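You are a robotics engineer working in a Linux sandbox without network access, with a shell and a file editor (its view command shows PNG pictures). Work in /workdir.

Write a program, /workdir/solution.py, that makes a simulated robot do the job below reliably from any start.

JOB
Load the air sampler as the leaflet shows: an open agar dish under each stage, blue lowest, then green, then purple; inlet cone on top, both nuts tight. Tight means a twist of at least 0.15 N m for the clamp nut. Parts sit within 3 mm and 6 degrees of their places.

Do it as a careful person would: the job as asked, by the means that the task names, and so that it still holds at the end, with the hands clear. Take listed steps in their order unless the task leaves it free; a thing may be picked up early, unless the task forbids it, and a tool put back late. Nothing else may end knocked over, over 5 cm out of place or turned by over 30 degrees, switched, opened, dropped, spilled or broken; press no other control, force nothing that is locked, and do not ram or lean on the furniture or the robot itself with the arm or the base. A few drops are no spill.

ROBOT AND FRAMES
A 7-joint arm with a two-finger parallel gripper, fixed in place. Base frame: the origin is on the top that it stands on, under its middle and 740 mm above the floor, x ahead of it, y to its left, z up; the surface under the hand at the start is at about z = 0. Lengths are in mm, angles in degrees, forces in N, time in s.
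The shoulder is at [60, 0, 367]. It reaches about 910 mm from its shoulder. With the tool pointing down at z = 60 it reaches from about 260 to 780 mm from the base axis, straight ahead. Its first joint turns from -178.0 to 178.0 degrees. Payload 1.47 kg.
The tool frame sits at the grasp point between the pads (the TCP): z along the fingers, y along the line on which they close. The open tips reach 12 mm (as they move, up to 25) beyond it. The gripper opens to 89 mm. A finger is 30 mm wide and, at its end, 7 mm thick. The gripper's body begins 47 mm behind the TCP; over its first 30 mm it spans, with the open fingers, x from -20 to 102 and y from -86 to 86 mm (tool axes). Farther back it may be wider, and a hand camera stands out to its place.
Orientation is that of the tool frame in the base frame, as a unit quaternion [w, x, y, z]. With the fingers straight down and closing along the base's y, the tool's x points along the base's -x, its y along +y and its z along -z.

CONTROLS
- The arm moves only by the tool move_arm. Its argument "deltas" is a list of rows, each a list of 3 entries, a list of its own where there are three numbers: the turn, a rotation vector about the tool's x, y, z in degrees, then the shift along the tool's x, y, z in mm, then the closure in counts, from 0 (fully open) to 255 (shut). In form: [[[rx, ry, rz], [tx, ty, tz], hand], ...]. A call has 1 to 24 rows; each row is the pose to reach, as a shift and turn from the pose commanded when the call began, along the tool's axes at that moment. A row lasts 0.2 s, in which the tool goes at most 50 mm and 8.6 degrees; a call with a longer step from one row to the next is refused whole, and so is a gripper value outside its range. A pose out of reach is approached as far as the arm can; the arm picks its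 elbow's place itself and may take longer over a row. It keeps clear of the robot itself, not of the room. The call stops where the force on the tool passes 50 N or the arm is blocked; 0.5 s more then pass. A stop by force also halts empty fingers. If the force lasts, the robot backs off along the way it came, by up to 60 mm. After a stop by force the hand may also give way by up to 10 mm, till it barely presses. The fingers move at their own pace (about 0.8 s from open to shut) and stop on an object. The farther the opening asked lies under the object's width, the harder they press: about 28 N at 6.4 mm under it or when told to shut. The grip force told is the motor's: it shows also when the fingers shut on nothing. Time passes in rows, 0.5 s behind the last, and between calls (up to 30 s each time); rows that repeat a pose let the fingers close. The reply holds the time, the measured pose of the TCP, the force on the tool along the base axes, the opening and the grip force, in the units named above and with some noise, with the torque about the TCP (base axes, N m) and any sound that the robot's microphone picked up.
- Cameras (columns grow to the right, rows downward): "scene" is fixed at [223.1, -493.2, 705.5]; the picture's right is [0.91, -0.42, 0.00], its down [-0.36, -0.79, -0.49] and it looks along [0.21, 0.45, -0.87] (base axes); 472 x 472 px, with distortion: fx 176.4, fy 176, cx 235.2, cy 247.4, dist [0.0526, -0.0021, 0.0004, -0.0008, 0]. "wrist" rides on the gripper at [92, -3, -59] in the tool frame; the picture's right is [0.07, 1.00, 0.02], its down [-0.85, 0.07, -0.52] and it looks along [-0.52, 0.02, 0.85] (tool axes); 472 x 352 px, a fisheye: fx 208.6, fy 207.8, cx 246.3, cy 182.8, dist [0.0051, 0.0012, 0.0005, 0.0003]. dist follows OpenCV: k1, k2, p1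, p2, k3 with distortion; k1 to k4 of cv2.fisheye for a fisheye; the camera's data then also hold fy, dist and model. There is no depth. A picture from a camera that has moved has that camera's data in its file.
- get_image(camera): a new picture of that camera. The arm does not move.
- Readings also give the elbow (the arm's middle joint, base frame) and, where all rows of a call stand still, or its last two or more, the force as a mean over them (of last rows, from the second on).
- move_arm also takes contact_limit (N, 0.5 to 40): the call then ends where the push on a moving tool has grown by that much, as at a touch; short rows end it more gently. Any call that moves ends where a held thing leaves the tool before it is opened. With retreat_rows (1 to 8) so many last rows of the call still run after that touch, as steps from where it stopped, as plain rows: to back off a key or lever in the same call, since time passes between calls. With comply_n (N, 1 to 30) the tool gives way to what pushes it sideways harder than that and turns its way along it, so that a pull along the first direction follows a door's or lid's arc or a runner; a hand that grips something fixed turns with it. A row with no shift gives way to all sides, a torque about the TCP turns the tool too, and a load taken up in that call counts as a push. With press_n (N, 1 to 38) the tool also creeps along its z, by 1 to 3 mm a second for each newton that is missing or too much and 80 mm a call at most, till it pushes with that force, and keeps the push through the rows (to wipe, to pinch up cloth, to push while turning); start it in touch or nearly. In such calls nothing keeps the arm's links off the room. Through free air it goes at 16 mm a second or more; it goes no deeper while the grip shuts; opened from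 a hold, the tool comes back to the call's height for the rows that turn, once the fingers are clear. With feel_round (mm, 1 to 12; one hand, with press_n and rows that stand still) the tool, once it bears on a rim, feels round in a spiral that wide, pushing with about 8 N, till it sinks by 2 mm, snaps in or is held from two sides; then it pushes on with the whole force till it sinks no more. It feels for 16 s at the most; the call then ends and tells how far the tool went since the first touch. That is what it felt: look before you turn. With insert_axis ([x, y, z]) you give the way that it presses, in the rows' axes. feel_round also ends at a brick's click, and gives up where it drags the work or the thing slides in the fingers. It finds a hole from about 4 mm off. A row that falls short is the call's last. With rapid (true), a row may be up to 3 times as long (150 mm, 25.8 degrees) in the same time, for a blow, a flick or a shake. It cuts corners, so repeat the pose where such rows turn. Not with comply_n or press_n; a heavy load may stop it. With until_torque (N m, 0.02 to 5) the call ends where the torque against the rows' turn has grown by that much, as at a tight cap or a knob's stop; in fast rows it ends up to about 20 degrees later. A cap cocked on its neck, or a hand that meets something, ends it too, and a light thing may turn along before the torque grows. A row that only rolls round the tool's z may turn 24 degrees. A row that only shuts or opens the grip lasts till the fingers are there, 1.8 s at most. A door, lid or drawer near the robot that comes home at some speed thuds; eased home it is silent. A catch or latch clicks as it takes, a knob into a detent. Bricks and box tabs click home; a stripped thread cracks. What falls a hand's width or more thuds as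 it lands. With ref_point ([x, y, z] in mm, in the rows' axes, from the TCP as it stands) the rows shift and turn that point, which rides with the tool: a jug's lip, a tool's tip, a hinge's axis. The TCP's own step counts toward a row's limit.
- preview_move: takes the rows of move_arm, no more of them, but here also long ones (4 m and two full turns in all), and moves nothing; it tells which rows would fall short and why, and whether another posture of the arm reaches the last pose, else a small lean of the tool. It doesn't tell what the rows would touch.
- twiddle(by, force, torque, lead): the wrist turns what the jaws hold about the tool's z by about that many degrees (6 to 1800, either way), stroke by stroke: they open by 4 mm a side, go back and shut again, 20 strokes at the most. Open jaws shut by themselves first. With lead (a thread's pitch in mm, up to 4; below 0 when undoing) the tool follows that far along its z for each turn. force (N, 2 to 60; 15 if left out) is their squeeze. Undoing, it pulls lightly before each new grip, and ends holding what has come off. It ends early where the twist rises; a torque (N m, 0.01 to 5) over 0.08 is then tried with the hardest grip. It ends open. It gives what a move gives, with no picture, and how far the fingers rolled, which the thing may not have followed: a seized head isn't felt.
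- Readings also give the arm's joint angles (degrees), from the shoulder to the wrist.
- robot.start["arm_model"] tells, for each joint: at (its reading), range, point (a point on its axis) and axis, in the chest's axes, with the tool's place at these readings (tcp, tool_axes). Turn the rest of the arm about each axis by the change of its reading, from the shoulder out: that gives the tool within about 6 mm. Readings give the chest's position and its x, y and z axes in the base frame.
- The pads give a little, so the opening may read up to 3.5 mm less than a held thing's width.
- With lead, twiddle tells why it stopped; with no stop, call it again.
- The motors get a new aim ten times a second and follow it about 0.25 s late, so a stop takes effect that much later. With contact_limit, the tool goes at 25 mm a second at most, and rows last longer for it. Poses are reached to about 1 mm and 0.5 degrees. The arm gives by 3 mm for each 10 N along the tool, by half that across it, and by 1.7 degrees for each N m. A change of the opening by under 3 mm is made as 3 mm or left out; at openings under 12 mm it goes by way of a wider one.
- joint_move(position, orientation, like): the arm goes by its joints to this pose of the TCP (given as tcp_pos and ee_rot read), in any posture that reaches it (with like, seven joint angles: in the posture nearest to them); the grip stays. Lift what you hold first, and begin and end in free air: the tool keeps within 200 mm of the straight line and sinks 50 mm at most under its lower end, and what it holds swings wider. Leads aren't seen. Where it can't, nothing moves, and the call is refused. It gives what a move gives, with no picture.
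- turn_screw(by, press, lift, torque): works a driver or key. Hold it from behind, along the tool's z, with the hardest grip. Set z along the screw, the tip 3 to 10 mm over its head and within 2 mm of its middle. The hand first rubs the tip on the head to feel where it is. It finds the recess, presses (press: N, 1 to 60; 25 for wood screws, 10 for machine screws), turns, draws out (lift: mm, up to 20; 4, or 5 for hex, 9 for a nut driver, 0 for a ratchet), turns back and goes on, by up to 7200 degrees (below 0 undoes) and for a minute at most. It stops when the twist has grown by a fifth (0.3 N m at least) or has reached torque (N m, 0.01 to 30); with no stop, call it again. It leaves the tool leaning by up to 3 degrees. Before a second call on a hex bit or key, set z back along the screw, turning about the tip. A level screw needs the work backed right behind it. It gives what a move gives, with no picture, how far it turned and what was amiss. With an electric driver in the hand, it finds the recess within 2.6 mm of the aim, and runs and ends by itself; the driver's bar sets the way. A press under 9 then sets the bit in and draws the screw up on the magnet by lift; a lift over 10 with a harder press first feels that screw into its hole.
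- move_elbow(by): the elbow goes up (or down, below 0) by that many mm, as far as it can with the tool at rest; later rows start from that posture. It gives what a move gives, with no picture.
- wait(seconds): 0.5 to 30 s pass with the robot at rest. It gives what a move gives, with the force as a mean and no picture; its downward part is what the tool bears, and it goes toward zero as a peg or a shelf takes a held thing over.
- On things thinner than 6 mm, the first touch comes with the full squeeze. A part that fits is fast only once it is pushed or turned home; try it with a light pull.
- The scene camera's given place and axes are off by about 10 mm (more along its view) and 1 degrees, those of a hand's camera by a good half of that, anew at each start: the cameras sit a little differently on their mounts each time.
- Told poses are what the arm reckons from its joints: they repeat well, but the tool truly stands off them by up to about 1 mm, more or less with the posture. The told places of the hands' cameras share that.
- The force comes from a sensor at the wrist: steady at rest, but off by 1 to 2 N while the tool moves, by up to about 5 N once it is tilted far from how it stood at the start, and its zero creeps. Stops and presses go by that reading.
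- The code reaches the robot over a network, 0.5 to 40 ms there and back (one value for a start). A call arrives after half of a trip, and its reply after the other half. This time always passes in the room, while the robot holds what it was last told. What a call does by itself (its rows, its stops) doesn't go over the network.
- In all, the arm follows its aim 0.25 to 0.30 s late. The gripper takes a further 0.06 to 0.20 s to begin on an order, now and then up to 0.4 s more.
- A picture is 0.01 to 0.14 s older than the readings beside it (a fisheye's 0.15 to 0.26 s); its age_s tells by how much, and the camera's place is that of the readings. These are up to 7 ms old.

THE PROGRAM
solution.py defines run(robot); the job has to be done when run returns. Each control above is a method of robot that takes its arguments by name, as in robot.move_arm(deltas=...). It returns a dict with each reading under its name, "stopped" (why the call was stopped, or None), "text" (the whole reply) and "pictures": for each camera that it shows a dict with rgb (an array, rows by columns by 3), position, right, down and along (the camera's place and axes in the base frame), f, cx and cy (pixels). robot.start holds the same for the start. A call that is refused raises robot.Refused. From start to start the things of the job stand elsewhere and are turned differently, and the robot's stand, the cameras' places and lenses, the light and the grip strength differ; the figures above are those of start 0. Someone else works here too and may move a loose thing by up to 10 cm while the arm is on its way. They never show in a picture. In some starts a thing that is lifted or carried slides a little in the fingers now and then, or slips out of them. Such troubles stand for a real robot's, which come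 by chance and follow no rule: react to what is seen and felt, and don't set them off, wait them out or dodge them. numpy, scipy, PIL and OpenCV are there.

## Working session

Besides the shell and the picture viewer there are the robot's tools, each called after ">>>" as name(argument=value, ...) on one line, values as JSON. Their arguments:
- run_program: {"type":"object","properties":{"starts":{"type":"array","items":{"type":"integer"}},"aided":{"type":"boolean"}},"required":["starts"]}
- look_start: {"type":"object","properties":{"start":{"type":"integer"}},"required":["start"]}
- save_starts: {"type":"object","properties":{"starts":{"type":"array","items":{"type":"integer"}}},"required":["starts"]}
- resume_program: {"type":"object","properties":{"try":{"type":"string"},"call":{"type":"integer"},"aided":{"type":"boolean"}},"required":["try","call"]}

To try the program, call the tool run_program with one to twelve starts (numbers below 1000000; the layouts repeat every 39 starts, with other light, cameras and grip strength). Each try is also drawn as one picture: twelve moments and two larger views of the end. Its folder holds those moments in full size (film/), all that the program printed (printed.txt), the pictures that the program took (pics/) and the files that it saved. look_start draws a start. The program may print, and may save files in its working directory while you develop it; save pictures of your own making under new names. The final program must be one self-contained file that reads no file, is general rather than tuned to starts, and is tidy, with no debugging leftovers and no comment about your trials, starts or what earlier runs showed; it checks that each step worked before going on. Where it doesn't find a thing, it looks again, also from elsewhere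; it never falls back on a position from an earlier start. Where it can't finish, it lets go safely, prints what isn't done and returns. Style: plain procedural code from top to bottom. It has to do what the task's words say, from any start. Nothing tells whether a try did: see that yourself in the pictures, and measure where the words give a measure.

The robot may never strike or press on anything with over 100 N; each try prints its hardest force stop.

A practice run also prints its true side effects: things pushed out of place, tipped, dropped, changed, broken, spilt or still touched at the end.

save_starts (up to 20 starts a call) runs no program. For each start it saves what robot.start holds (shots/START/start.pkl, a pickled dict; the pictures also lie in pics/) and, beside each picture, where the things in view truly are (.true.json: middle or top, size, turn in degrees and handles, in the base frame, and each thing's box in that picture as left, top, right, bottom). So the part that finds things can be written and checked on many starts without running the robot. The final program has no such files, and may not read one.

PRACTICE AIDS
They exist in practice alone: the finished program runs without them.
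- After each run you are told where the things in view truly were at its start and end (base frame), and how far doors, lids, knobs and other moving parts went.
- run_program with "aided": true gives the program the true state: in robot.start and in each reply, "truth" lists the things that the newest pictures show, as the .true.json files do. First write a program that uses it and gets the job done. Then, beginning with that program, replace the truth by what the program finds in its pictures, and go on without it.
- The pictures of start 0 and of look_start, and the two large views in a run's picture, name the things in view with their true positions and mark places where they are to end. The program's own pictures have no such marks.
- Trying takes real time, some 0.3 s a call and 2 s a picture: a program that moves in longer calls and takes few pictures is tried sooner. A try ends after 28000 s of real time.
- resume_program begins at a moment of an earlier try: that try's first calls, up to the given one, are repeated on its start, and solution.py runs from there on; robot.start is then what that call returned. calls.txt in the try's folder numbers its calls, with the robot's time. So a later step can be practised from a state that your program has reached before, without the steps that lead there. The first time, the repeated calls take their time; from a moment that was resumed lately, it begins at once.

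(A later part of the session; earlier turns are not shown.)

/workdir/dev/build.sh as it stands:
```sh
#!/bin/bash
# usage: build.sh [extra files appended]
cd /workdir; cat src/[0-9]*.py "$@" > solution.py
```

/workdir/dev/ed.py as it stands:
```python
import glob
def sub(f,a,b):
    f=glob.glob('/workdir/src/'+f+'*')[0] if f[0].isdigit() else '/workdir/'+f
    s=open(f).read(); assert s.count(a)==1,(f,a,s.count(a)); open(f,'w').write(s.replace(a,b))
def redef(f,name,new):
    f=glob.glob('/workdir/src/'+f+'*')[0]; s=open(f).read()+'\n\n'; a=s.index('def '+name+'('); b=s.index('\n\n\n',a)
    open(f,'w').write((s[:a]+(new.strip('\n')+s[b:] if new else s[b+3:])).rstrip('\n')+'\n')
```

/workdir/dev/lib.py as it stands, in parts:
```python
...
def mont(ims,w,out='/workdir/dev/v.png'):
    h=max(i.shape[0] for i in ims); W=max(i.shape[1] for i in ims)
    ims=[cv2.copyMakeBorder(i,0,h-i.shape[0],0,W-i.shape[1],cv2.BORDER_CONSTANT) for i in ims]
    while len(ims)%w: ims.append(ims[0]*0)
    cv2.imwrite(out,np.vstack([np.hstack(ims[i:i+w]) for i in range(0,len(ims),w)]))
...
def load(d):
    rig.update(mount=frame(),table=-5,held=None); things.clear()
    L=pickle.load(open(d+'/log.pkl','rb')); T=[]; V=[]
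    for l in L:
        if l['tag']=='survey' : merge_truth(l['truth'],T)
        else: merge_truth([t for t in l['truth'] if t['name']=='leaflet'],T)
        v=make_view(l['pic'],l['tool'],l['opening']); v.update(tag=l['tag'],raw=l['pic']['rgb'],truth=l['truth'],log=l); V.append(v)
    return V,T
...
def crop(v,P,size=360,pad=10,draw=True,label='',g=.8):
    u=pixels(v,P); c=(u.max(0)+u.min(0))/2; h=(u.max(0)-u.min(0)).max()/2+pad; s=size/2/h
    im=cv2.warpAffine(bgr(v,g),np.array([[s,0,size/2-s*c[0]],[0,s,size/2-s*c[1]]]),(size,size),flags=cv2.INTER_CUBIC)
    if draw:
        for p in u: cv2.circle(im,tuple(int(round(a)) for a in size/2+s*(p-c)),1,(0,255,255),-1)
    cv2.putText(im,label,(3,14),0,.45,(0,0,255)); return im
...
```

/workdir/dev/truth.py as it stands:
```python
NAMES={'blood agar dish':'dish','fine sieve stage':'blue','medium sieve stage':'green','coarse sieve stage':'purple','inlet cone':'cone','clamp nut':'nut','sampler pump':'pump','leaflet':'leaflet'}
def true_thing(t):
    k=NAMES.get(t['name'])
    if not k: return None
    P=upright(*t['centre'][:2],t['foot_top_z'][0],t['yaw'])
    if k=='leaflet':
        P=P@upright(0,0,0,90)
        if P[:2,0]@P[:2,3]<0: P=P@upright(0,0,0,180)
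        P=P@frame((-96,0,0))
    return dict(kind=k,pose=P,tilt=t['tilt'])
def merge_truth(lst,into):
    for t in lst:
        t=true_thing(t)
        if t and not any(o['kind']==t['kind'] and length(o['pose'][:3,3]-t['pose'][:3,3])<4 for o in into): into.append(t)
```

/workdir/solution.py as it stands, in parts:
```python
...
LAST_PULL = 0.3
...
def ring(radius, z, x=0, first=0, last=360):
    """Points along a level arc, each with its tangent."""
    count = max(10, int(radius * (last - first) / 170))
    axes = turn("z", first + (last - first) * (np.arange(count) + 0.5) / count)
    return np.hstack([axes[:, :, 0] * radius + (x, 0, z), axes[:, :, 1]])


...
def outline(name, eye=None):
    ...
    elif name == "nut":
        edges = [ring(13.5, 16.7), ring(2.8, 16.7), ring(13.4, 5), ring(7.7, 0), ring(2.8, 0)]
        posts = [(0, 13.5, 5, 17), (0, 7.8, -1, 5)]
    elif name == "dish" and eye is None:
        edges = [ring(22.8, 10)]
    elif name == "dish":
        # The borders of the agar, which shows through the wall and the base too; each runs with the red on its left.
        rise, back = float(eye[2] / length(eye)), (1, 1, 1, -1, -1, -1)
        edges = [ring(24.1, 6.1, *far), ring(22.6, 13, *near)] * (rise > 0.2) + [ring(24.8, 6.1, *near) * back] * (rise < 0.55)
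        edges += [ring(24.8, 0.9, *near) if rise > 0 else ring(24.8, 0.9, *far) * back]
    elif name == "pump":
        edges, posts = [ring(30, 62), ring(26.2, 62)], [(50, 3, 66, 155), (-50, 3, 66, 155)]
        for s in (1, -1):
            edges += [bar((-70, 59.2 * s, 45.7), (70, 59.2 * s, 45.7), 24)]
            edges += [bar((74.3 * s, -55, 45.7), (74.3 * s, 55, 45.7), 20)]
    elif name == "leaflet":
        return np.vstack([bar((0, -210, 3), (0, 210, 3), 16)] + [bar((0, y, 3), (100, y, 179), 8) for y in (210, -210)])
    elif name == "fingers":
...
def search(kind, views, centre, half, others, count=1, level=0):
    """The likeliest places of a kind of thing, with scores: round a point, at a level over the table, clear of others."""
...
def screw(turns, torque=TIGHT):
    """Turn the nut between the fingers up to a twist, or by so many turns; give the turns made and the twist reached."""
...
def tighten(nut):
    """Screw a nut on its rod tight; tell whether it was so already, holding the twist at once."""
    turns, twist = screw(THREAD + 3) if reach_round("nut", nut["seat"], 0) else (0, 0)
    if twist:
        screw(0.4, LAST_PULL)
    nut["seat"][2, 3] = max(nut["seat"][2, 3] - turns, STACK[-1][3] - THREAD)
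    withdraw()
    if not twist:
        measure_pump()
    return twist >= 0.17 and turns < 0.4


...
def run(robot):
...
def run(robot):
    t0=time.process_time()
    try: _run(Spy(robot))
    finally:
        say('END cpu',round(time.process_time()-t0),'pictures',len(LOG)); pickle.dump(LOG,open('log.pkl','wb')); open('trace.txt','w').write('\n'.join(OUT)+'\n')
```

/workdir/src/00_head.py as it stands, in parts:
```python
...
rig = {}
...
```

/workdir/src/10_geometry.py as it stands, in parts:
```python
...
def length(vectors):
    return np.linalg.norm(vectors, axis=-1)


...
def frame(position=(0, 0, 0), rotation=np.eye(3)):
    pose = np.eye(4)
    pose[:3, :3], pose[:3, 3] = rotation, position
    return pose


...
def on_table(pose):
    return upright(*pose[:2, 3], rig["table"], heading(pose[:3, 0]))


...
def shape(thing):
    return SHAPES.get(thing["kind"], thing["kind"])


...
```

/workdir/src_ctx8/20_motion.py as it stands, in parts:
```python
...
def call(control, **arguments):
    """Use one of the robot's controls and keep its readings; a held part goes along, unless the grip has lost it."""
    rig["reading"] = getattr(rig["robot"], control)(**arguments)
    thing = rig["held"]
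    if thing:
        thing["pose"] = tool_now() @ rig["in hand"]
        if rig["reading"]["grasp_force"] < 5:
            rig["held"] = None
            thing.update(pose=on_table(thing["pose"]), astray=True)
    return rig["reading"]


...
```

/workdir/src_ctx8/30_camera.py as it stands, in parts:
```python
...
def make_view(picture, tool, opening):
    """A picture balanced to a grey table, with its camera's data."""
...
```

```bash
cd /workdir/dev && grep -E "twiddle|screw|tighten" ../runs/049_start130/trace.txt | tail -22 | cut -c1-260; grep -n twiddle ../runs/049_start130/calls.txt | tail -5 | cut -c1-300; ls ../runs/049_start130; grep -h -o "+.40/0" <(for r in 039 043 044 047 049; do python3 summ.py $r 0; done) | wc -l
```

```text
 390  818.0   screw(9) -> ['0.70', '0.22'] 
 391  818.0     ! twiddle fingers rolled: 1.0 | strokes: 2 | stopped: the twist at the wrist rose to the torque asked for [480.8, -172.5, 172.5] op 38.3 g 0.0
 391  830.4   screw(0.40, 0.30) -> ['0.00', '0.30'] 
 393  832.5 tighten -> False 
 393  832.5 tighten(nut@[ 568.8 -125.7  140.3] y-2.3 l0.0)
 401  840.5     ! twiddle fingers rolled: 163.0 | strokes: 3 | stopped: the twist at the wrist rose to the torque asked for [568.8, -126.1, 172.5] op 39.9 g 0.0
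 401  858.9   screw(9) -> ['0.45', '0.22'] 
 402  858.9     ! twiddle fingers rolled: 16.0 | strokes: 2 | stopped: the twist at the wrist rose to the torque asked for [568.8, -126.0, 172.4] op 38.3 g 0.0
 402  871.7   screw(0.40, 0.30) -> ['0.04', '0.30'] 
 404  873.8 tighten -> False 
 404  873.8 tighten(nut@[ 480.3 -172.2  139.8] y-12.3 l0.0)
 412  884.1     ! twiddle fingers rolled: 0.0 | strokes: 2 | stopped: the twist at the wrist rose to the torque asked for [480.4, -172.0, 172.5] op 38.3 g 0.0
 412  895.5   screw(9) -> ['0.00', '0.22'] 
 413  895.5     ! twiddle fingers rolled: 144.0 | strokes: 3 [479.9, -173.3, 172.2] op 38.0 g 0.0
 413  911.7   screw(0.40, 0.30) -> ['0.40', '0'] 
 415  913.8 tighten -> True 
 415  913.8 tighten(nut@[ 568.8 -125.7  139.9] y-2.3 l0.0)
 423  923.8     ! twiddle fingers rolled: 11.0 | strokes: 2 | stopped: the twist at the wrist rose to the torque asked for [568.9, -126.1, 172.0] op 40.3 g 0.1
 423  935.8   screw(9) -> ['0.03', '0.22'] 
 424  935.8     ! twiddle fingers rolled: 1.0 | strokes: 2 | stopped: the twist at the wrist rose to the torque asked for [569.4, -126.2, 171.9] op 38.3 g 0.1
 424  947.3   screw(0.40, 0.30) -> ['0.00', '0.30'] 
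 426  949.4 tighten -> True 
402:402 871.7 s twiddle
412:412 895.5 s twiddle
413:413 911.7 s twiddle
423:423 935.8 s twiddle
424:424 947.3 s twiddle
calls.txt
film
film.png
log.pkl
pics
printed.txt
solution.py
trace.txt
3
```

```bash
cd /workdir/dev && for r in 039 043 044 047 049; do python3 summ.py $r 0; done | grep "+.40/0" | sed -E 's/ T .*nu:[0-9X,P]+//'; grep -l -i -E "crack|sound" ../runs/0[34]*/trace.txt | head; python3 - <<'EOF'
import ast,re,subprocess
subprocess.run('/workdir/dev/build.sh')
s=open('/workdir/solution.py').read()
print(len(s.split('\n')),[i+1 for i,l in enumerate(s.split('\n')) if len(l)>126])
T=ast.parse(s); names=[n.name for n in T.body if isinstance(n,ast.FunctionDef)]+[t.id for n in T.body if isinstance(n,ast.Assign) for t in n.targets if isinstance(t,ast.Name)]
print('unused',[n for n in names if len(re.findall(r'\b'+n+r'\b',s))<2])
print([l for l in s.split('\n') if re.search(r'truth|trial|debug|pickle|open\(|earlier',l)])
EOF
python3 -m pyflakes ../solution.py 2>&1 | head
```

```text
043_start108 .67/.22+.00/.30 .44/.22+.00/.30 .10/.22+.40/0 .02/.22+.00/.30 t1003.7
043_start111 .66/.22+.00/.30 .52/.22+.00/.30 .00/.22+.40/0 .03/.22+.00/.30s! t1160.5
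049_start130 .70/.22+.00/.30 .45/.22+.04/.30 .00/.22+.40/0 .03/.22+.00/.30 t963.9
1524 [634]
unused []
[]
python3.13: No module named pyflakes
```

```bash
cd /workdir/dev && sed -n 634p ../solution.py && python3 - <<'EOF'
from ed import *
sub('60','''    if twist:
        screw(0.4, LAST_PULL)
''','''    if twist and not screw(0.4, LAST_PULL)[1]:
        twist = screw(0.4)[1]
''')
sub('40','''        edges = [ring(24.1, 6.1, *far), ring(22.6, 13, *near)] * (rise > 0.2) + [ring(24.8, 6.1, *near) * back] * (rise < 0.55)
''','''        edges += [ring(24.1, 6.1, *far), ring(22.6, 13, *near)] * (rise > 0.2)
        edges += [ring(24.8, 6.1, *near) * back] * (rise < 0.55)
''')
EOF
cd .. && dev/build.sh && awk 'length>126' solution.py | wc -l && python3 -c "import solution" && rm -rf src_ctx8 && cp -r src src_ctx8 && tail -32 solution.py
```

```text
        edges = [ring(24.1, 6.1, *far), ring(22.6, 13, *near)] * (rise > 0.2) + [ring(24.8, 6.1, *near) * back] * (rise < 0.55)
0
    for step in STACK:
        if not load(*step):
            return
        rig["to do"].pop(0)
    if not tighten_both():
        return
    rig["to do"].pop(0)
    views = [look()] + pump_views((90, 270))
    tops = [(t, t["seat"]) for t in things if t["kind"] in ("cone", "nut")]
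    if all(any(seated(thing, seat, view) for view in views) for thing, seat in tops):
        rig["to do"].pop(0)


def stand_clear():
    """Set down whatever is still in the hand, and lift the hand away."""
    if rig["held"]:
        park()
    glide(moved(tool_now(), (0, 0, 40)), contact_limit=10)


def run(robot):
    things.clear()
    rig.update(robot=robot, reading=robot.start, opening=WIDE_OPEN, held=None, table=-5.0, mount=np.eye(4), tours=0)
    rig["to do"] = ["find the pump"] + [f"fit a {kind}" + " stage" * (kind in SHAPES) for kind, *_ in STACK]
    rig["to do"] += ["tighten both nuts", "see the cone and the nuts in place"]
    for phase in (assemble, stand_clear):
        try:
            phase()
        except robot.Refused as refusal:
            print("The robot refused a move:", refusal)
    if rig["to do"]:
        print("Not done:", "; ".join(rig["to do"]))
```

>>> run_program(starts=[2003,2006,2009,2012,2015,2018,2021,2024,2027,2030,2033,2036])

```text
start 2003: the program ran to its end; ended at 970 s after 460 calls; force stops 0; side effects: none; picture: runs/050_start2003/film.png
truly, at the start (base frame, mm): blood agar dish middle [397.0, 269.0, -1.0], turned -50.0 degrees; fine sieve stage middle [397.0, -70.0, 5.0], turned 7.0 degrees; blood agar dish middle [337.0, 374.0, -1.0], turned 147.0 degrees; medium sieve stage middle [211.0, -57.0, 5.0], turned 167.0 degrees; blood agar dish middle [557.0, 373.0, -1.0], turned -56.0 degrees; coarse sieve stage middle [184.0, -277.0, 5.0], turned -20.0 degrees; inlet cone middle [369.0, -222.0, 18.0], turned 156.0 degrees; clamp nut middle [224.0, 264.0, 1.0], turned -79.0 degrees; clamp nut middle [352.0, 442.0, 1.0], turned -20.0 degrees; leaflet middle [589.0, 90.0, 125.0], turned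 -86.0 degrees; sampler pump middle [334.0, 99.0, 71.0], turned -80.0 degrees
truly, at the end (base frame, mm): fine sieve stage middle [333.0, 99.0, 67.0], turned 100.0 degrees; medium sieve stage middle [334.0, 98.0, 91.0], turned -80.0 degrees; coarse sieve stage middle [333.0, 98.0, 115.0], turned 100.0 degrees; inlet cone middle [333.0, 98.0, 152.0], turned -80.0 degrees; clamp nut middle [324.0, 148.0, 145.0], turned -73.0 degrees; clamp nut middle [342.0, 49.0, 145.0], turned -82.0 degrees; sampler pump middle [333.0, 99.0, 71.0], turned -80.0 degrees; leaflet middle [589.0, 90.0, 125.0], turned -86.0 degrees

start 2006: the program ran to its end; ended at 1012 s after 465 calls; force stops 0; side effects: none; picture: runs/050_start2006/film.png
truly, at the start (base frame, mm): blood agar dish middle [343.0, 198.0, 0.0], turned -145.0 degrees; fine sieve stage middle [102.0, -198.0, 5.0], turned -155.0 degrees; blood agar dish middle [253.0, 494.0, 0.0], turned 144.0 degrees; medium sieve stage middle [47.0, -334.0, 5.0], turned 16.0 degrees; blood agar dish middle [356.0, 283.0, 0.0], turned 19.0 degrees; coarse sieve stage middle [243.0, -321.0, 5.0], turned 131.0 degrees; inlet cone middle [401.0, -149.0, 18.0], turned 79.0 degrees; clamp nut middle [451.0, 336.0, 2.0], turned 17.0 degrees; clamp nut middle [198.0, 266.0, 2.0], turned -30.0 degrees
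truly, at the end (base frame, mm): fine sieve stage middle [304.0, -17.0, 67.0], turned -89.0 degrees; medium sieve stage middle [304.0, -17.0, 91.0], turned -90.0 degrees; coarse sieve stage middle [305.0, -17.0, 115.0], turned 90.0 degrees; inlet cone middle [305.0, -18.0, 152.0], turned 90.0 degrees; clamp nut middle [304.0, -68.0, 146.0], turned -171.0 degrees; clamp nut middle [304.0, 32.0, 146.0], turned -46.0 degrees; sampler pump middle [304.0, -18.0, 71.0], turned -90.0 degrees; leaflet middle [562.0, -52.0, 126.0], turned -95.0 degrees

start 2009: the program ran to its end; ended at 1116 s after 481 calls; force stops 0; side effects: none; picture: runs/050_start2009/film.png
truly, at the start (base frame, mm): blood agar dish middle [283.0, 36.0, -2.0], turned -43.0 degrees; fine sieve stage middle [62.0, -202.0, 4.0], turned -167.0 degrees; blood agar dish middle [381.0, -14.0, -2.0], turned -95.0 degrees; medium sieve stage middle [371.0, -112.0, 4.0], turned 92.0 degrees; blood agar dish middle [376.0, 218.0, -2.0], turned -71.0 degrees; coarse sieve stage middle [249.0, -347.0, 4.0], turned -117.0 degrees; inlet cone middle [130.0, -430.0, 17.0], turned 50.0 degrees; clamp nut middle [468.0, 162.0, 0.0], turned 179.0 degrees; clamp nut middle [407.0, 68.0, 0.0], turned -11.0 degrees; sampler pump middle [260.0, -129.0, 70.0], turned -100.0 degrees; leaflet middle [567.0, -137.0, 124.0], turned -103.0 degrees
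truly, at the end (base frame, mm): fine sieve stage middle [259.0, -130.0, 66.0], turned -100.0 degrees; medium sieve stage middle [260.0, -129.0, 90.0], turned 80.0 degrees; coarse sieve stage middle [260.0, -129.0, 114.0], turned 80.0 degrees; inlet cone middle [259.0, -129.0, 150.0], turned 80.0 degrees; clamp nut middle [251.0, -178.0, 144.0], turned -13.0 degrees; clamp nut middle [268.0, -80.0, 144.0], turned -85.0 degrees; sampler pump middle [260.0, -129.0, 70.0], turned -100.0 degrees; leaflet middle [567.0, -137.0, 124.0], turned -103.0 degrees

start 2012: the program ran to its end; ended at 991 s after 454 calls; force stops 0; side effects: none; picture: runs/050_start2012/film.png
truly, at the start (base frame, mm): blood agar dish middle [591.0, -17.0, -2.0], turned -54.0 degrees; fine sieve stage middle [55.0, -332.0, 3.0], turned 139.0 degrees; blood agar dish middle [692.0, -117.0, -2.0], turned -44.0 degrees; medium sieve stage middle [329.0, -244.0, 3.0], turned 147.0 degrees; blood agar dish middle [548.0, -231.0, -2.0], turned 25.0 degrees; coarse sieve stage middle [285.0, 33.0, 3.0], turned -122.0 degrees; inlet cone middle [350.0, -421.0, 16.0], turned -86.0 degrees; clamp nut middle [626.0, 42.0, 0.0], turned 99.0 degrees; clamp nut middle [610.0, 140.0, 0.0], turned -173.0 degrees; sampler pump middle [460.0, -151.0, 69.0], turned -150.0 degrees; leaflet middle [626.0, -365.0, 124.0], turned -149.0 degrees
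truly, at the end (base frame, mm): fine sieve stage middle [460.0, -151.0, 65.0], turned -150.0 degrees; medium sieve stage middle [460.0, -151.0, 89.0], turned -150.0 degrees; coarse sieve stage middle [460.0, -151.0, 113.0], turned -150.0 degrees; inlet cone middle [460.0, -151.0, 150.0], turned -150.0 degrees; clamp nut middle [503.0, -126.0, 144.0], turned 66.0 degrees; clamp nut middle [416.0, -176.0, 144.0], turned 89.0 degrees; sampler pump middle [460.0, -151.0, 69.0], turned -150.0 degrees; leaflet middle [626.0, -365.0, 124.0], turned -149.0 degrees

start 2015: the program ran to its end; ended at 988 s after 446 calls; force stops 0; side effects: none; picture: runs/050_start2015/film.png
truly, at the start (base frame, mm): blood agar dish middle [89.0, 549.0, 5.0], turned -175.0 degrees; fine sieve stage middle [326.0, 246.0, 10.0], turned 11.0 degrees; blood agar dish middle [293.0, 570.0, 5.0], turned -153.0 degrees; medium sieve stage middle [240.0, -51.0, 10.0], turned 84.0 degrees; blood agar dish middle [260.0, 657.0, 5.0], turned -80.0 degrees; coarse sieve stage middle [141.0, 282.0, 10.0], turned 101.0 degrees; inlet cone middle [426.0, 111.0, 23.0], turned 157.0 degrees; clamp nut middle [370.0, 318.0, 7.0], turned -176.0 degrees; clamp nut middle [113.0, 628.0, 7.0], turned -15.0 degrees; leaflet middle [531.0, 489.0, 131.0], turned -81.0 degrees; sampler pump middle [257.0, 388.0, 76.0], turned -44.0 degrees
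truly, at the end (base frame, mm): fine sieve stage middle [256.0, 387.0, 72.0], turned 136.0 degrees; medium sieve stage middle [256.0, 387.0, 96.0], turned -44.0 degrees; coarse sieve stage middle [257.0, 387.0, 120.0], turned 136.0 degrees; inlet cone middle [257.0, 387.0, 157.0], turned 136.0 degrees; clamp nut middle [221.0, 422.0, 151.0], turned -128.0 degrees; clamp nut middle [293.0, 352.0, 151.0], turned -77.0 degrees; sampler pump middle [257.0, 387.0, 76.0], turned -44.0 degrees; leaflet middle [531.0, 489.0, 131.0], turned -81.0 degrees

start 2018: the program ran to its end; ended at 979 s after 412 calls; force stops 0; side effects: none; picture: runs/050_start2018/film.png
truly, at the start (base frame, mm): blood agar dish middle [353.0, 486.0, -2.0], turned 93.0 degrees; fine sieve stage middle [226.0, -357.0, 4.0], turned 43.0 degrees; blood agar dish middle [231.0, 377.0, -2.0], turned 128.0 degrees; medium sieve stage middle [311.0, -99.0, 4.0], turned 87.0 degrees; blood agar dish middle [347.0, 251.0, -2.0], turned 28.0 degrees; coarse sieve stage middle [439.0, -82.0, 4.0], turned -128.0 degrees; inlet cone middle [547.0, -225.0, 17.0], turned -94.0 degrees; clamp nut middle [270.0, 265.0, 0.0], turned 178.0 degrees; clamp nut middle [475.0, 292.0, 0.0], turned 132.0 degrees; sampler pump middle [380.0, 65.0, 70.0], turned -63.0 degrees
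truly, at the end (base frame, mm): fine sieve stage middle [380.0, 66.0, 66.0], turned 117.0 degrees; medium sieve stage middle [380.0, 65.0, 90.0], turned 117.0 degrees; coarse sieve stage middle [380.0, 65.0, 114.0], turned 117.0 degrees; inlet cone middle [379.0, 66.0, 150.0], turned -63.0 degrees; clamp nut middle [357.0, 110.0, 144.0], turned 77.0 degrees; clamp nut middle [402.0, 21.0, 144.0], turned -28.0 degrees; sampler pump middle [380.0, 65.0, 70.0], turned -63.0 degrees; leaflet middle [635.0, 122.0, 124.0], turned -88.0 degrees

start 2021: the program ran to its end; ended at 976 s after 449 calls; force stops 0; side effects: none; picture: runs/050_start2021/film.png
truly, at the start (base frame, mm): blood agar dish middle [492.0, 37.0, 2.0], turned 51.0 degrees; fine sieve stage middle [138.0, -278.0, 8.0], turned -177.0 degrees; blood agar dish middle [501.0, 137.0, 2.0], turned -40.0 degrees; medium sieve stage middle [433.0, -234.0, 8.0], turned 86.0 degrees; blood agar dish middle [542.0, 240.0, 2.0], turned -39.0 degrees; coarse sieve stage middle [236.0, -33.0, 8.0], turned -89.0 degrees; inlet cone middle [463.0, -391.0, 21.0], turned -114.0 degrees; clamp nut middle [376.0, 315.0, 4.0], turned -44.0 degrees; clamp nut middle [487.0, 406.0, 4.0], turned 30.0 degrees; sampler pump middle [373.0, 10.0, 74.0], turned -100.0 degrees; leaflet middle [633.0, -93.0, 128.0], turned -107.0 degrees
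truly, at the end (base frame, mm): fine sieve stage middle [373.0, 10.0, 70.0], turned -100.0 degrees; medium sieve stage middle [374.0, 9.0, 94.0], turned -100.0 degrees; coarse sieve stage middle [373.0, 10.0, 118.0], turned 81.0 degrees; inlet cone middle [373.0, 10.0, 154.0], turned -100.0 degrees; clamp nut middle [382.0, 59.0, 148.0], turned -36.0 degrees; clamp nut middle [364.0, -40.0, 148.0], turned 170.0 degrees; sampler pump middle [373.0, 10.0, 74.0], turned -100.0 degrees; leaflet middle [633.0, -93.0, 128.0], turned -107.0 degrees

start 2024: the program ran to its end; ended at 1021 s after 485 calls; force stops 0; side effects: none; picture: runs/050_start2024/film.png
truly, at the start (base frame, mm): blood agar dish middle [668.0, 324.0, 5.0], turned -47.0 degrees; fine sieve stage middle [307.0, 166.0, 10.0], turned 4.0 degrees; blood agar dish middle [717.0, 100.0, 5.0], turned 51.0 degrees; medium sieve stage middle [381.0, -72.0, 10.0], turned -143.0 degrees; blood agar dish middle [478.0, 414.0, 5.0], turned -75.0 degrees; coarse sieve stage middle [190.0, 16.0, 10.0], turned -36.0 degrees; inlet cone middle [462.0, -208.0, 23.0], turned -96.0 degrees; clamp nut middle [823.0, 316.0, 7.0], turned 139.0 degrees; clamp nut middle [727.0, 190.0, 7.0], turned -21.0 degrees
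truly, at the end (base frame, mm): fine sieve stage middle [606.0, 119.0, 72.0], turned 82.0 degrees; medium sieve stage middle [606.0, 117.0, 96.0], turned -98.0 degrees; coarse sieve stage middle [606.0, 119.0, 120.0], turned 82.0 degrees; inlet cone middle [606.0, 118.0, 157.0], turned -98.0 degrees; clamp nut middle [598.0, 69.0, 151.0], turned 97.0 degrees; clamp nut middle [613.0, 168.0, 151.0], turned 27.0 degrees; sampler pump middle [606.0, 118.0, 77.0], turned -98.0 degrees; leaflet middle [816.0, -41.0, 131.0], turned -134.0 degrees

start 2027: the program ran to its end; ended at 977 s after 446 calls; force stops 0; side effects: none; picture: runs/050_start2027/film.png
truly, at the start (base frame, mm): blood agar dish middle [461.0, 125.0, 2.0], turned 144.0 degrees; fine sieve stage middle [235.0, -33.0, 7.0], turned 62.0 degrees; blood agar dish middle [591.0, 177.0, 2.0], turned 2.0 degrees; medium sieve stage middle [45.0, -289.0, 7.0], turned 50.0 degrees; blood agar dish middle [747.0, 82.0, 2.0], turned 65.0 degrees; coarse sieve stage middle [252.0, -239.0, 7.0], turned 32.0 degrees; inlet cone middle [287.0, -410.0, 20.0], turned -137.0 degrees; clamp nut middle [540.0, -64.0, 4.0], turned -121.0 degrees; clamp nut middle [596.0, 40.0, 4.0], turned -92.0 degrees
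truly, at the end (base frame, mm): fine sieve stage middle [438.0, -133.0, 69.0], turned 42.0 degrees; medium sieve stage middle [437.0, -132.0, 93.0], turned -138.0 degrees; coarse sieve stage middle [437.0, -132.0, 117.0], turned 42.0 degrees; inlet cone middle [437.0, -133.0, 154.0], turned -138.0 degrees; clamp nut middle [474.0, -99.0, 148.0], turned -119.0 degrees; clamp nut middle [400.0, -166.0, 148.0], turned -150.0 degrees; sampler pump middle [437.0, -132.0, 74.0], turned -138.0 degrees; leaflet middle [608.0, -256.0, 128.0], turned -134.0 degrees

start 2030: the program ran to its end; ended at 985 s after 441 calls; force stops 0; side effects: none; picture: runs/050_start2030/film.png
truly, at the start (base frame, mm): blood agar dish middle [485.0, -288.0, 2.0], turned -7.0 degrees; fine sieve stage middle [170.0, -218.0, 7.0], turned -159.0 degrees; blood agar dish middle [620.0, -189.0, 2.0], turned -151.0 degrees; medium sieve stage middle [-99.0, -200.0, 7.0], turned 165.0 degrees; blood agar dish middle [708.0, -223.0, 2.0], turned 172.0 degrees; coarse sieve stage middle [185.0, -400.0, 7.0], turned -30.0 degrees; inlet cone middle [-7.0, -334.0, 20.0], turned 169.0 degrees; clamp nut middle [594.0, -239.0, 4.0], turned -149.0 degrees; clamp nut middle [451.0, 3.0, 4.0], turned -78.0 degrees; sampler pump middle [320.0, -302.0, 73.0], turned -126.0 degrees; leaflet middle [405.0, -527.0, 128.0], turned -167.0 degrees
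truly, at the end (base frame, mm): fine sieve stage middle [320.0, -301.0, 69.0], turned 54.0 degrees; medium sieve stage middle [319.0, -303.0, 93.0], turned 54.0 degrees; coarse sieve stage middle [320.0, -303.0, 117.0], turned -126.0 degrees; inlet cone middle [320.0, -303.0, 154.0], turned -126.0 degrees; clamp nut middle [349.0, -262.0, 147.0], turned -112.0 degrees; clamp nut middle [291.0, -343.0, 147.0], turned 82.0 degrees; sampler pump middle [320.0, -302.0, 73.0], turned -126.0 degrees; leaflet middle [405.0, -527.0, 128.0], turned -167.0 degrees

start 2033: the program ran to its end; ended at 1005 s after 482 calls; force stops 0; side effects: none; picture: runs/050_start2033/film.png
truly, at the start (base frame, mm): blood agar dish middle [328.0, 204.0, 1.0], turned -85.0 degrees; fine sieve stage middle [216.0, -115.0, 7.0], turned -142.0 degrees; blood agar dish middle [693.0, 241.0, 1.0], turned -2.0 degrees; medium sieve stage middle [297.0, -194.0, 7.0], turned 75.0 degrees; blood agar dish middle [592.0, 76.0, 1.0], turned 78.0 degrees; coarse sieve stage middle [188.0, 65.0, 7.0], turned -172.0 degrees; inlet cone middle [163.0, -407.0, 20.0], turned 7.0 degrees; clamp nut middle [575.0, 264.0, 3.0], turned 13.0 degrees; clamp nut middle [551.0, 176.0, 3.0], turned -135.0 degrees; leaflet middle [579.0, -267.0, 127.0], turned -146.0 degrees; sampler pump middle [461.0, 17.0, 73.0], turned -138.0 degrees
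truly, at the end (base frame, mm): fine sieve stage middle [461.0, 17.0, 69.0], turned -138.0 degrees; medium sieve stage middle [461.0, 18.0, 93.0], turned -137.0 degrees; coarse sieve stage middle [460.0, 18.0, 117.0], turned -138.0 degrees; inlet cone middle [461.0, 18.0, 154.0], turned 42.0 degrees; clamp nut middle [423.0, -16.0, 147.0], turned -80.0 degrees; clamp nut middle [497.0, 51.0, 147.0], turned -145.0 degrees; sampler pump middle [460.0, 17.0, 73.0], turned -138.0 degrees; leaflet middle [579.0, -267.0, 127.0], turned -146.0 degrees

start 2036: the program ran to its end; ended at 985 s after 435 calls; force stops 0; side effects: none; picture: runs/050_start2036/film.png
truly, at the start (base frame, mm): blood agar dish middle [419.0, 285.0, 6.0], turned -94.0 degrees; fine sieve stage middle [552.0, -284.0, 11.0], turned -167.0 degrees; blood agar dish middle [278.0, 324.0, 6.0], turned 40.0 degrees; medium sieve stage middle [576.0, 84.0, 11.0], turned -58.0 degrees; blood agar dish middle [103.0, 398.0, 6.0], turned 130.0 degrees; coarse sieve stage middle [455.0, -85.0, 11.0], turned -7.0 degrees; inlet cone middle [653.0, -187.0, 24.0], turned 175.0 degrees; clamp nut middle [323.0, 289.0, 8.0], turned -25.0 degrees; clamp nut middle [271.0, 406.0, 8.0], turned 39.0 degrees; reagent jar cap middle [73.0, 773.0, 97.0], turned 33.0 degrees
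truly, at the end (base frame, mm): fine sieve stage middle [419.0, 148.0, 73.0], turned 143.0 degrees; medium sieve stage middle [418.0, 148.0, 97.0], turned -37.0 degrees; coarse sieve stage middle [419.0, 148.0, 121.0], turned -37.0 degrees; inlet cone middle [419.0, 149.0, 158.0], turned 144.0 degrees; clamp nut middle [378.0, 178.0, 152.0], turned -80.0 degrees; clamp nut middle [459.0, 119.0, 151.0], turned -116.0 degrees; sampler pump middle [419.0, 148.0, 77.0], turned -37.0 degrees; leaflet middle [610.0, 376.0, 132.0], turned -34.0 degrees
```

```bash
cd /workdir/runs && ls 050_start2003/pics | head -6; ls 050_start2003/pics | wc -l; cat 050_start2003/pics/$(ls 050_start2003/pics | grep json | sed -n 5p) | head -c 600; echo; cat 050_*/printed.txt | head; for d in 050_*; do echo -n "$(grep -c twiddle $d/calls.txt) "; done
```

```text
000_scene.json
000_scene.png
000_wrist.json
000_wrist.png
016_wrist.json
016_wrist.png
164
{"position": [388.7, -273.6, 391.1], "right": [-0.5855, -0.8106, -0.0137], "down": [-0.6648, 0.4704, 0.5803], "along": [-0.464, 0.3488, -0.8143], "f": 209.1, "cx": 233.3, "cy": 169.6, "fy": 208.3, "dist": [-0.0203, 0.0188, 0.0025, -0.0006], "model": "fisheye", "age_s": 0.23}
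12 13 14 12 12 15 13 12 12 13 12 14 
```

View /workdir/runs/050_start2009/film.png

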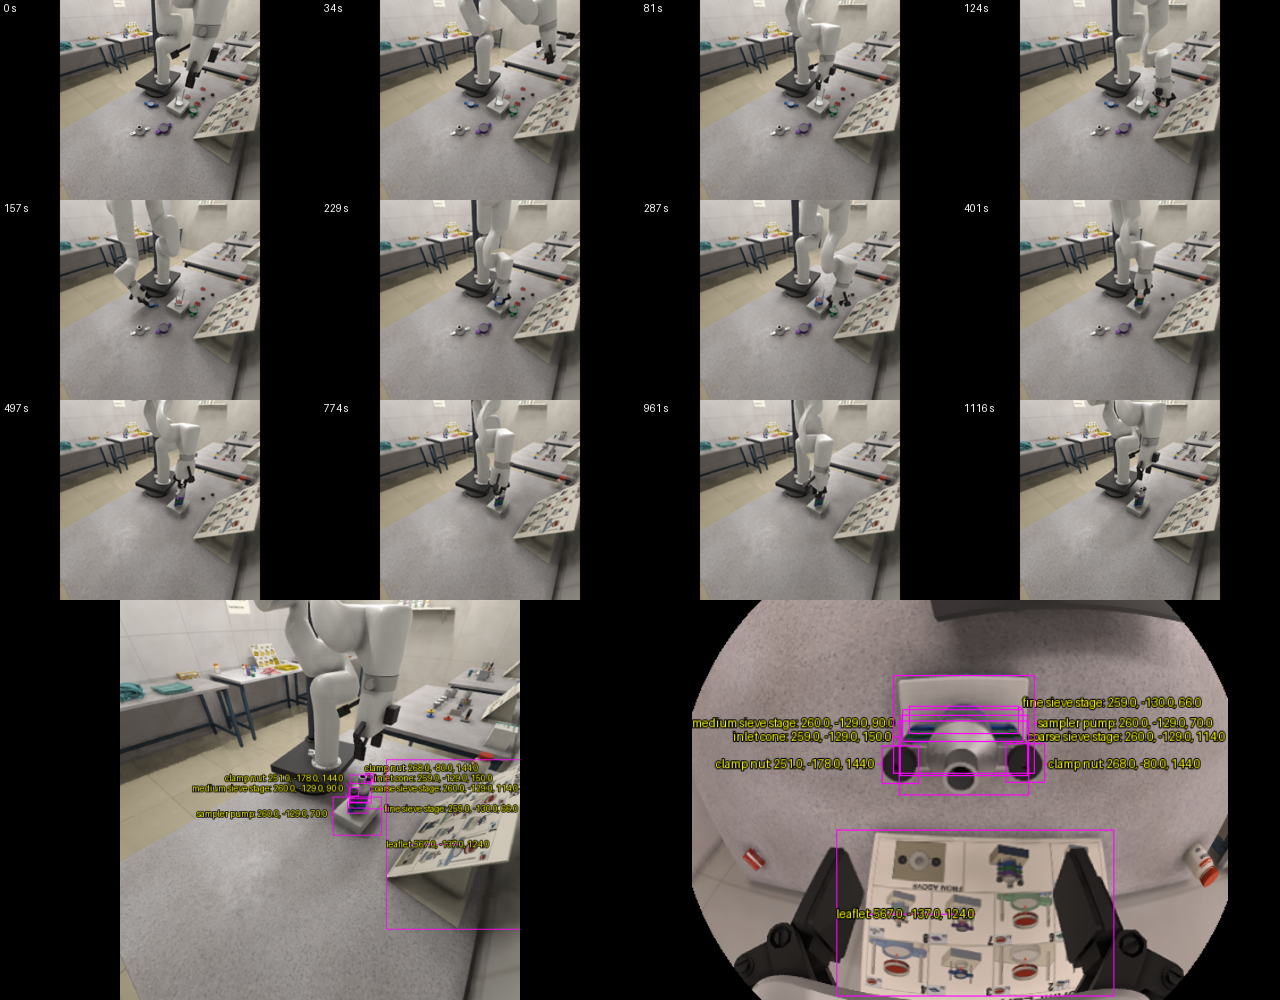

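```bash
cd /workdir/dev && cat > dishes.py <<'EOF'
from lib import *
# dishes.py run start:x,y,z ... : the pictures after the first five releases (dish, blue, dish, green, dish) -> dishes only
ims=[]
for a in sys.argv[2:]:
    s,p=a.split(':'); p=np.array(eval(p),float); d=f'/workdir/runs/{sys.argv[1]}_start{s}'; table=p[2]-78; got=[]; rig['mount']=np.eye(4)
    for f in sorted(glob.glob(d+'/pics/*wrist.json')):
        j=json.load(open(f)); j['rgb']=cv2.imread(f[:-4]+'png')[...,::-1]; c=np.array(j['position'])
        if abs(c[2]-table-294)<8 and length((c-p)[:2])<110:
            v=make_view(j,frame((0,0,2000)),50); k=len(got)
            got.append(crop(v,np.r_[p[:2],table+64+12*k]+ring(42,0)[:,:3],130,2,False,f'{s} {os.path.basename(f)[:3]}'))
    print(s,len(got),end='; '); ims+=got[0:5:2]
mont(ims,12)
EOF
python3 dishes.py 050 2003:333,99,71 2006:304,-18,71 2009:260,-129,70 2012:460,-151,69 2015:257,387,76 2018:380,65,70 2021:373,10,74 2024:606,118,77 2027:437,-132,74 2030:320,-302,73 2033:460,17,73 2036:419,148,77
```

```text
2003 13; 2006 10; 2009 9; 2012 11; 2015 12; 2018 14; 2021 13; 2024 13; 2027 13; 2030 14; 2033 12; 2036 15; 
```

View /workdir/dev/v.png

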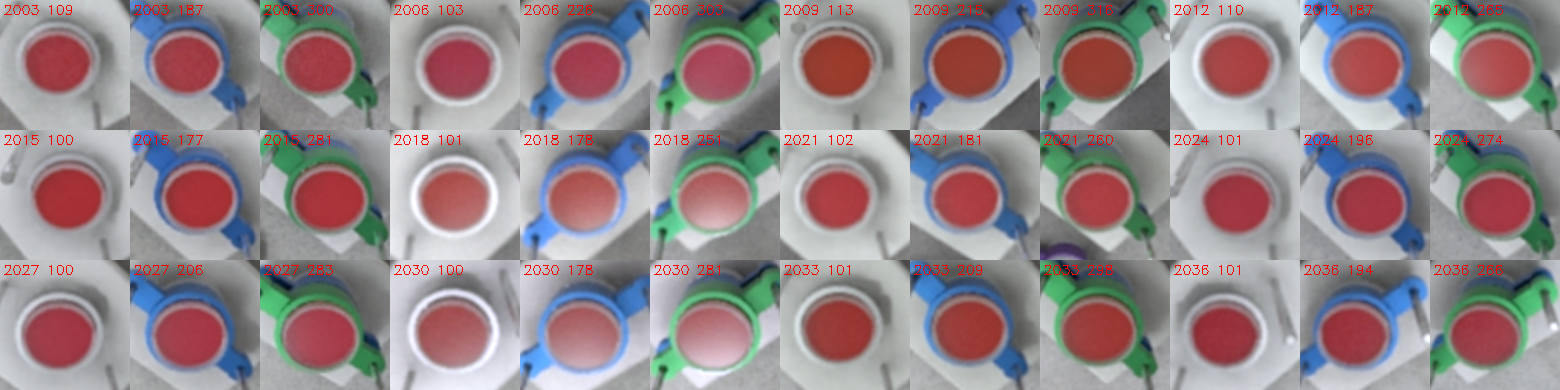

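```bash
cd /workdir/dev && cat ../runs/050_*/calls.txt | cut -d' ' -f4- | sort | uniq -c | sort -rn | head -8; python3 - <<'EOF'
from ed import *
sub('20','''            thing.update(pose=on_table(thing["pose"]), astray=True)
''','''            thing.update(pose=on_table(thing["pose"]), astray=True)
            print(f"A {shape(thing)} has slipped from the fingers.")
''')
EOF
cd .. && dev/build.sh && python3 -c "import solution" && rm -rf src_ctx8 && cp -r src src_ctx8
```

```text
   2315 move_arm
    966 wait
    966 get_image
    748 joint_move
    299 preview_move
    154 twiddle
```

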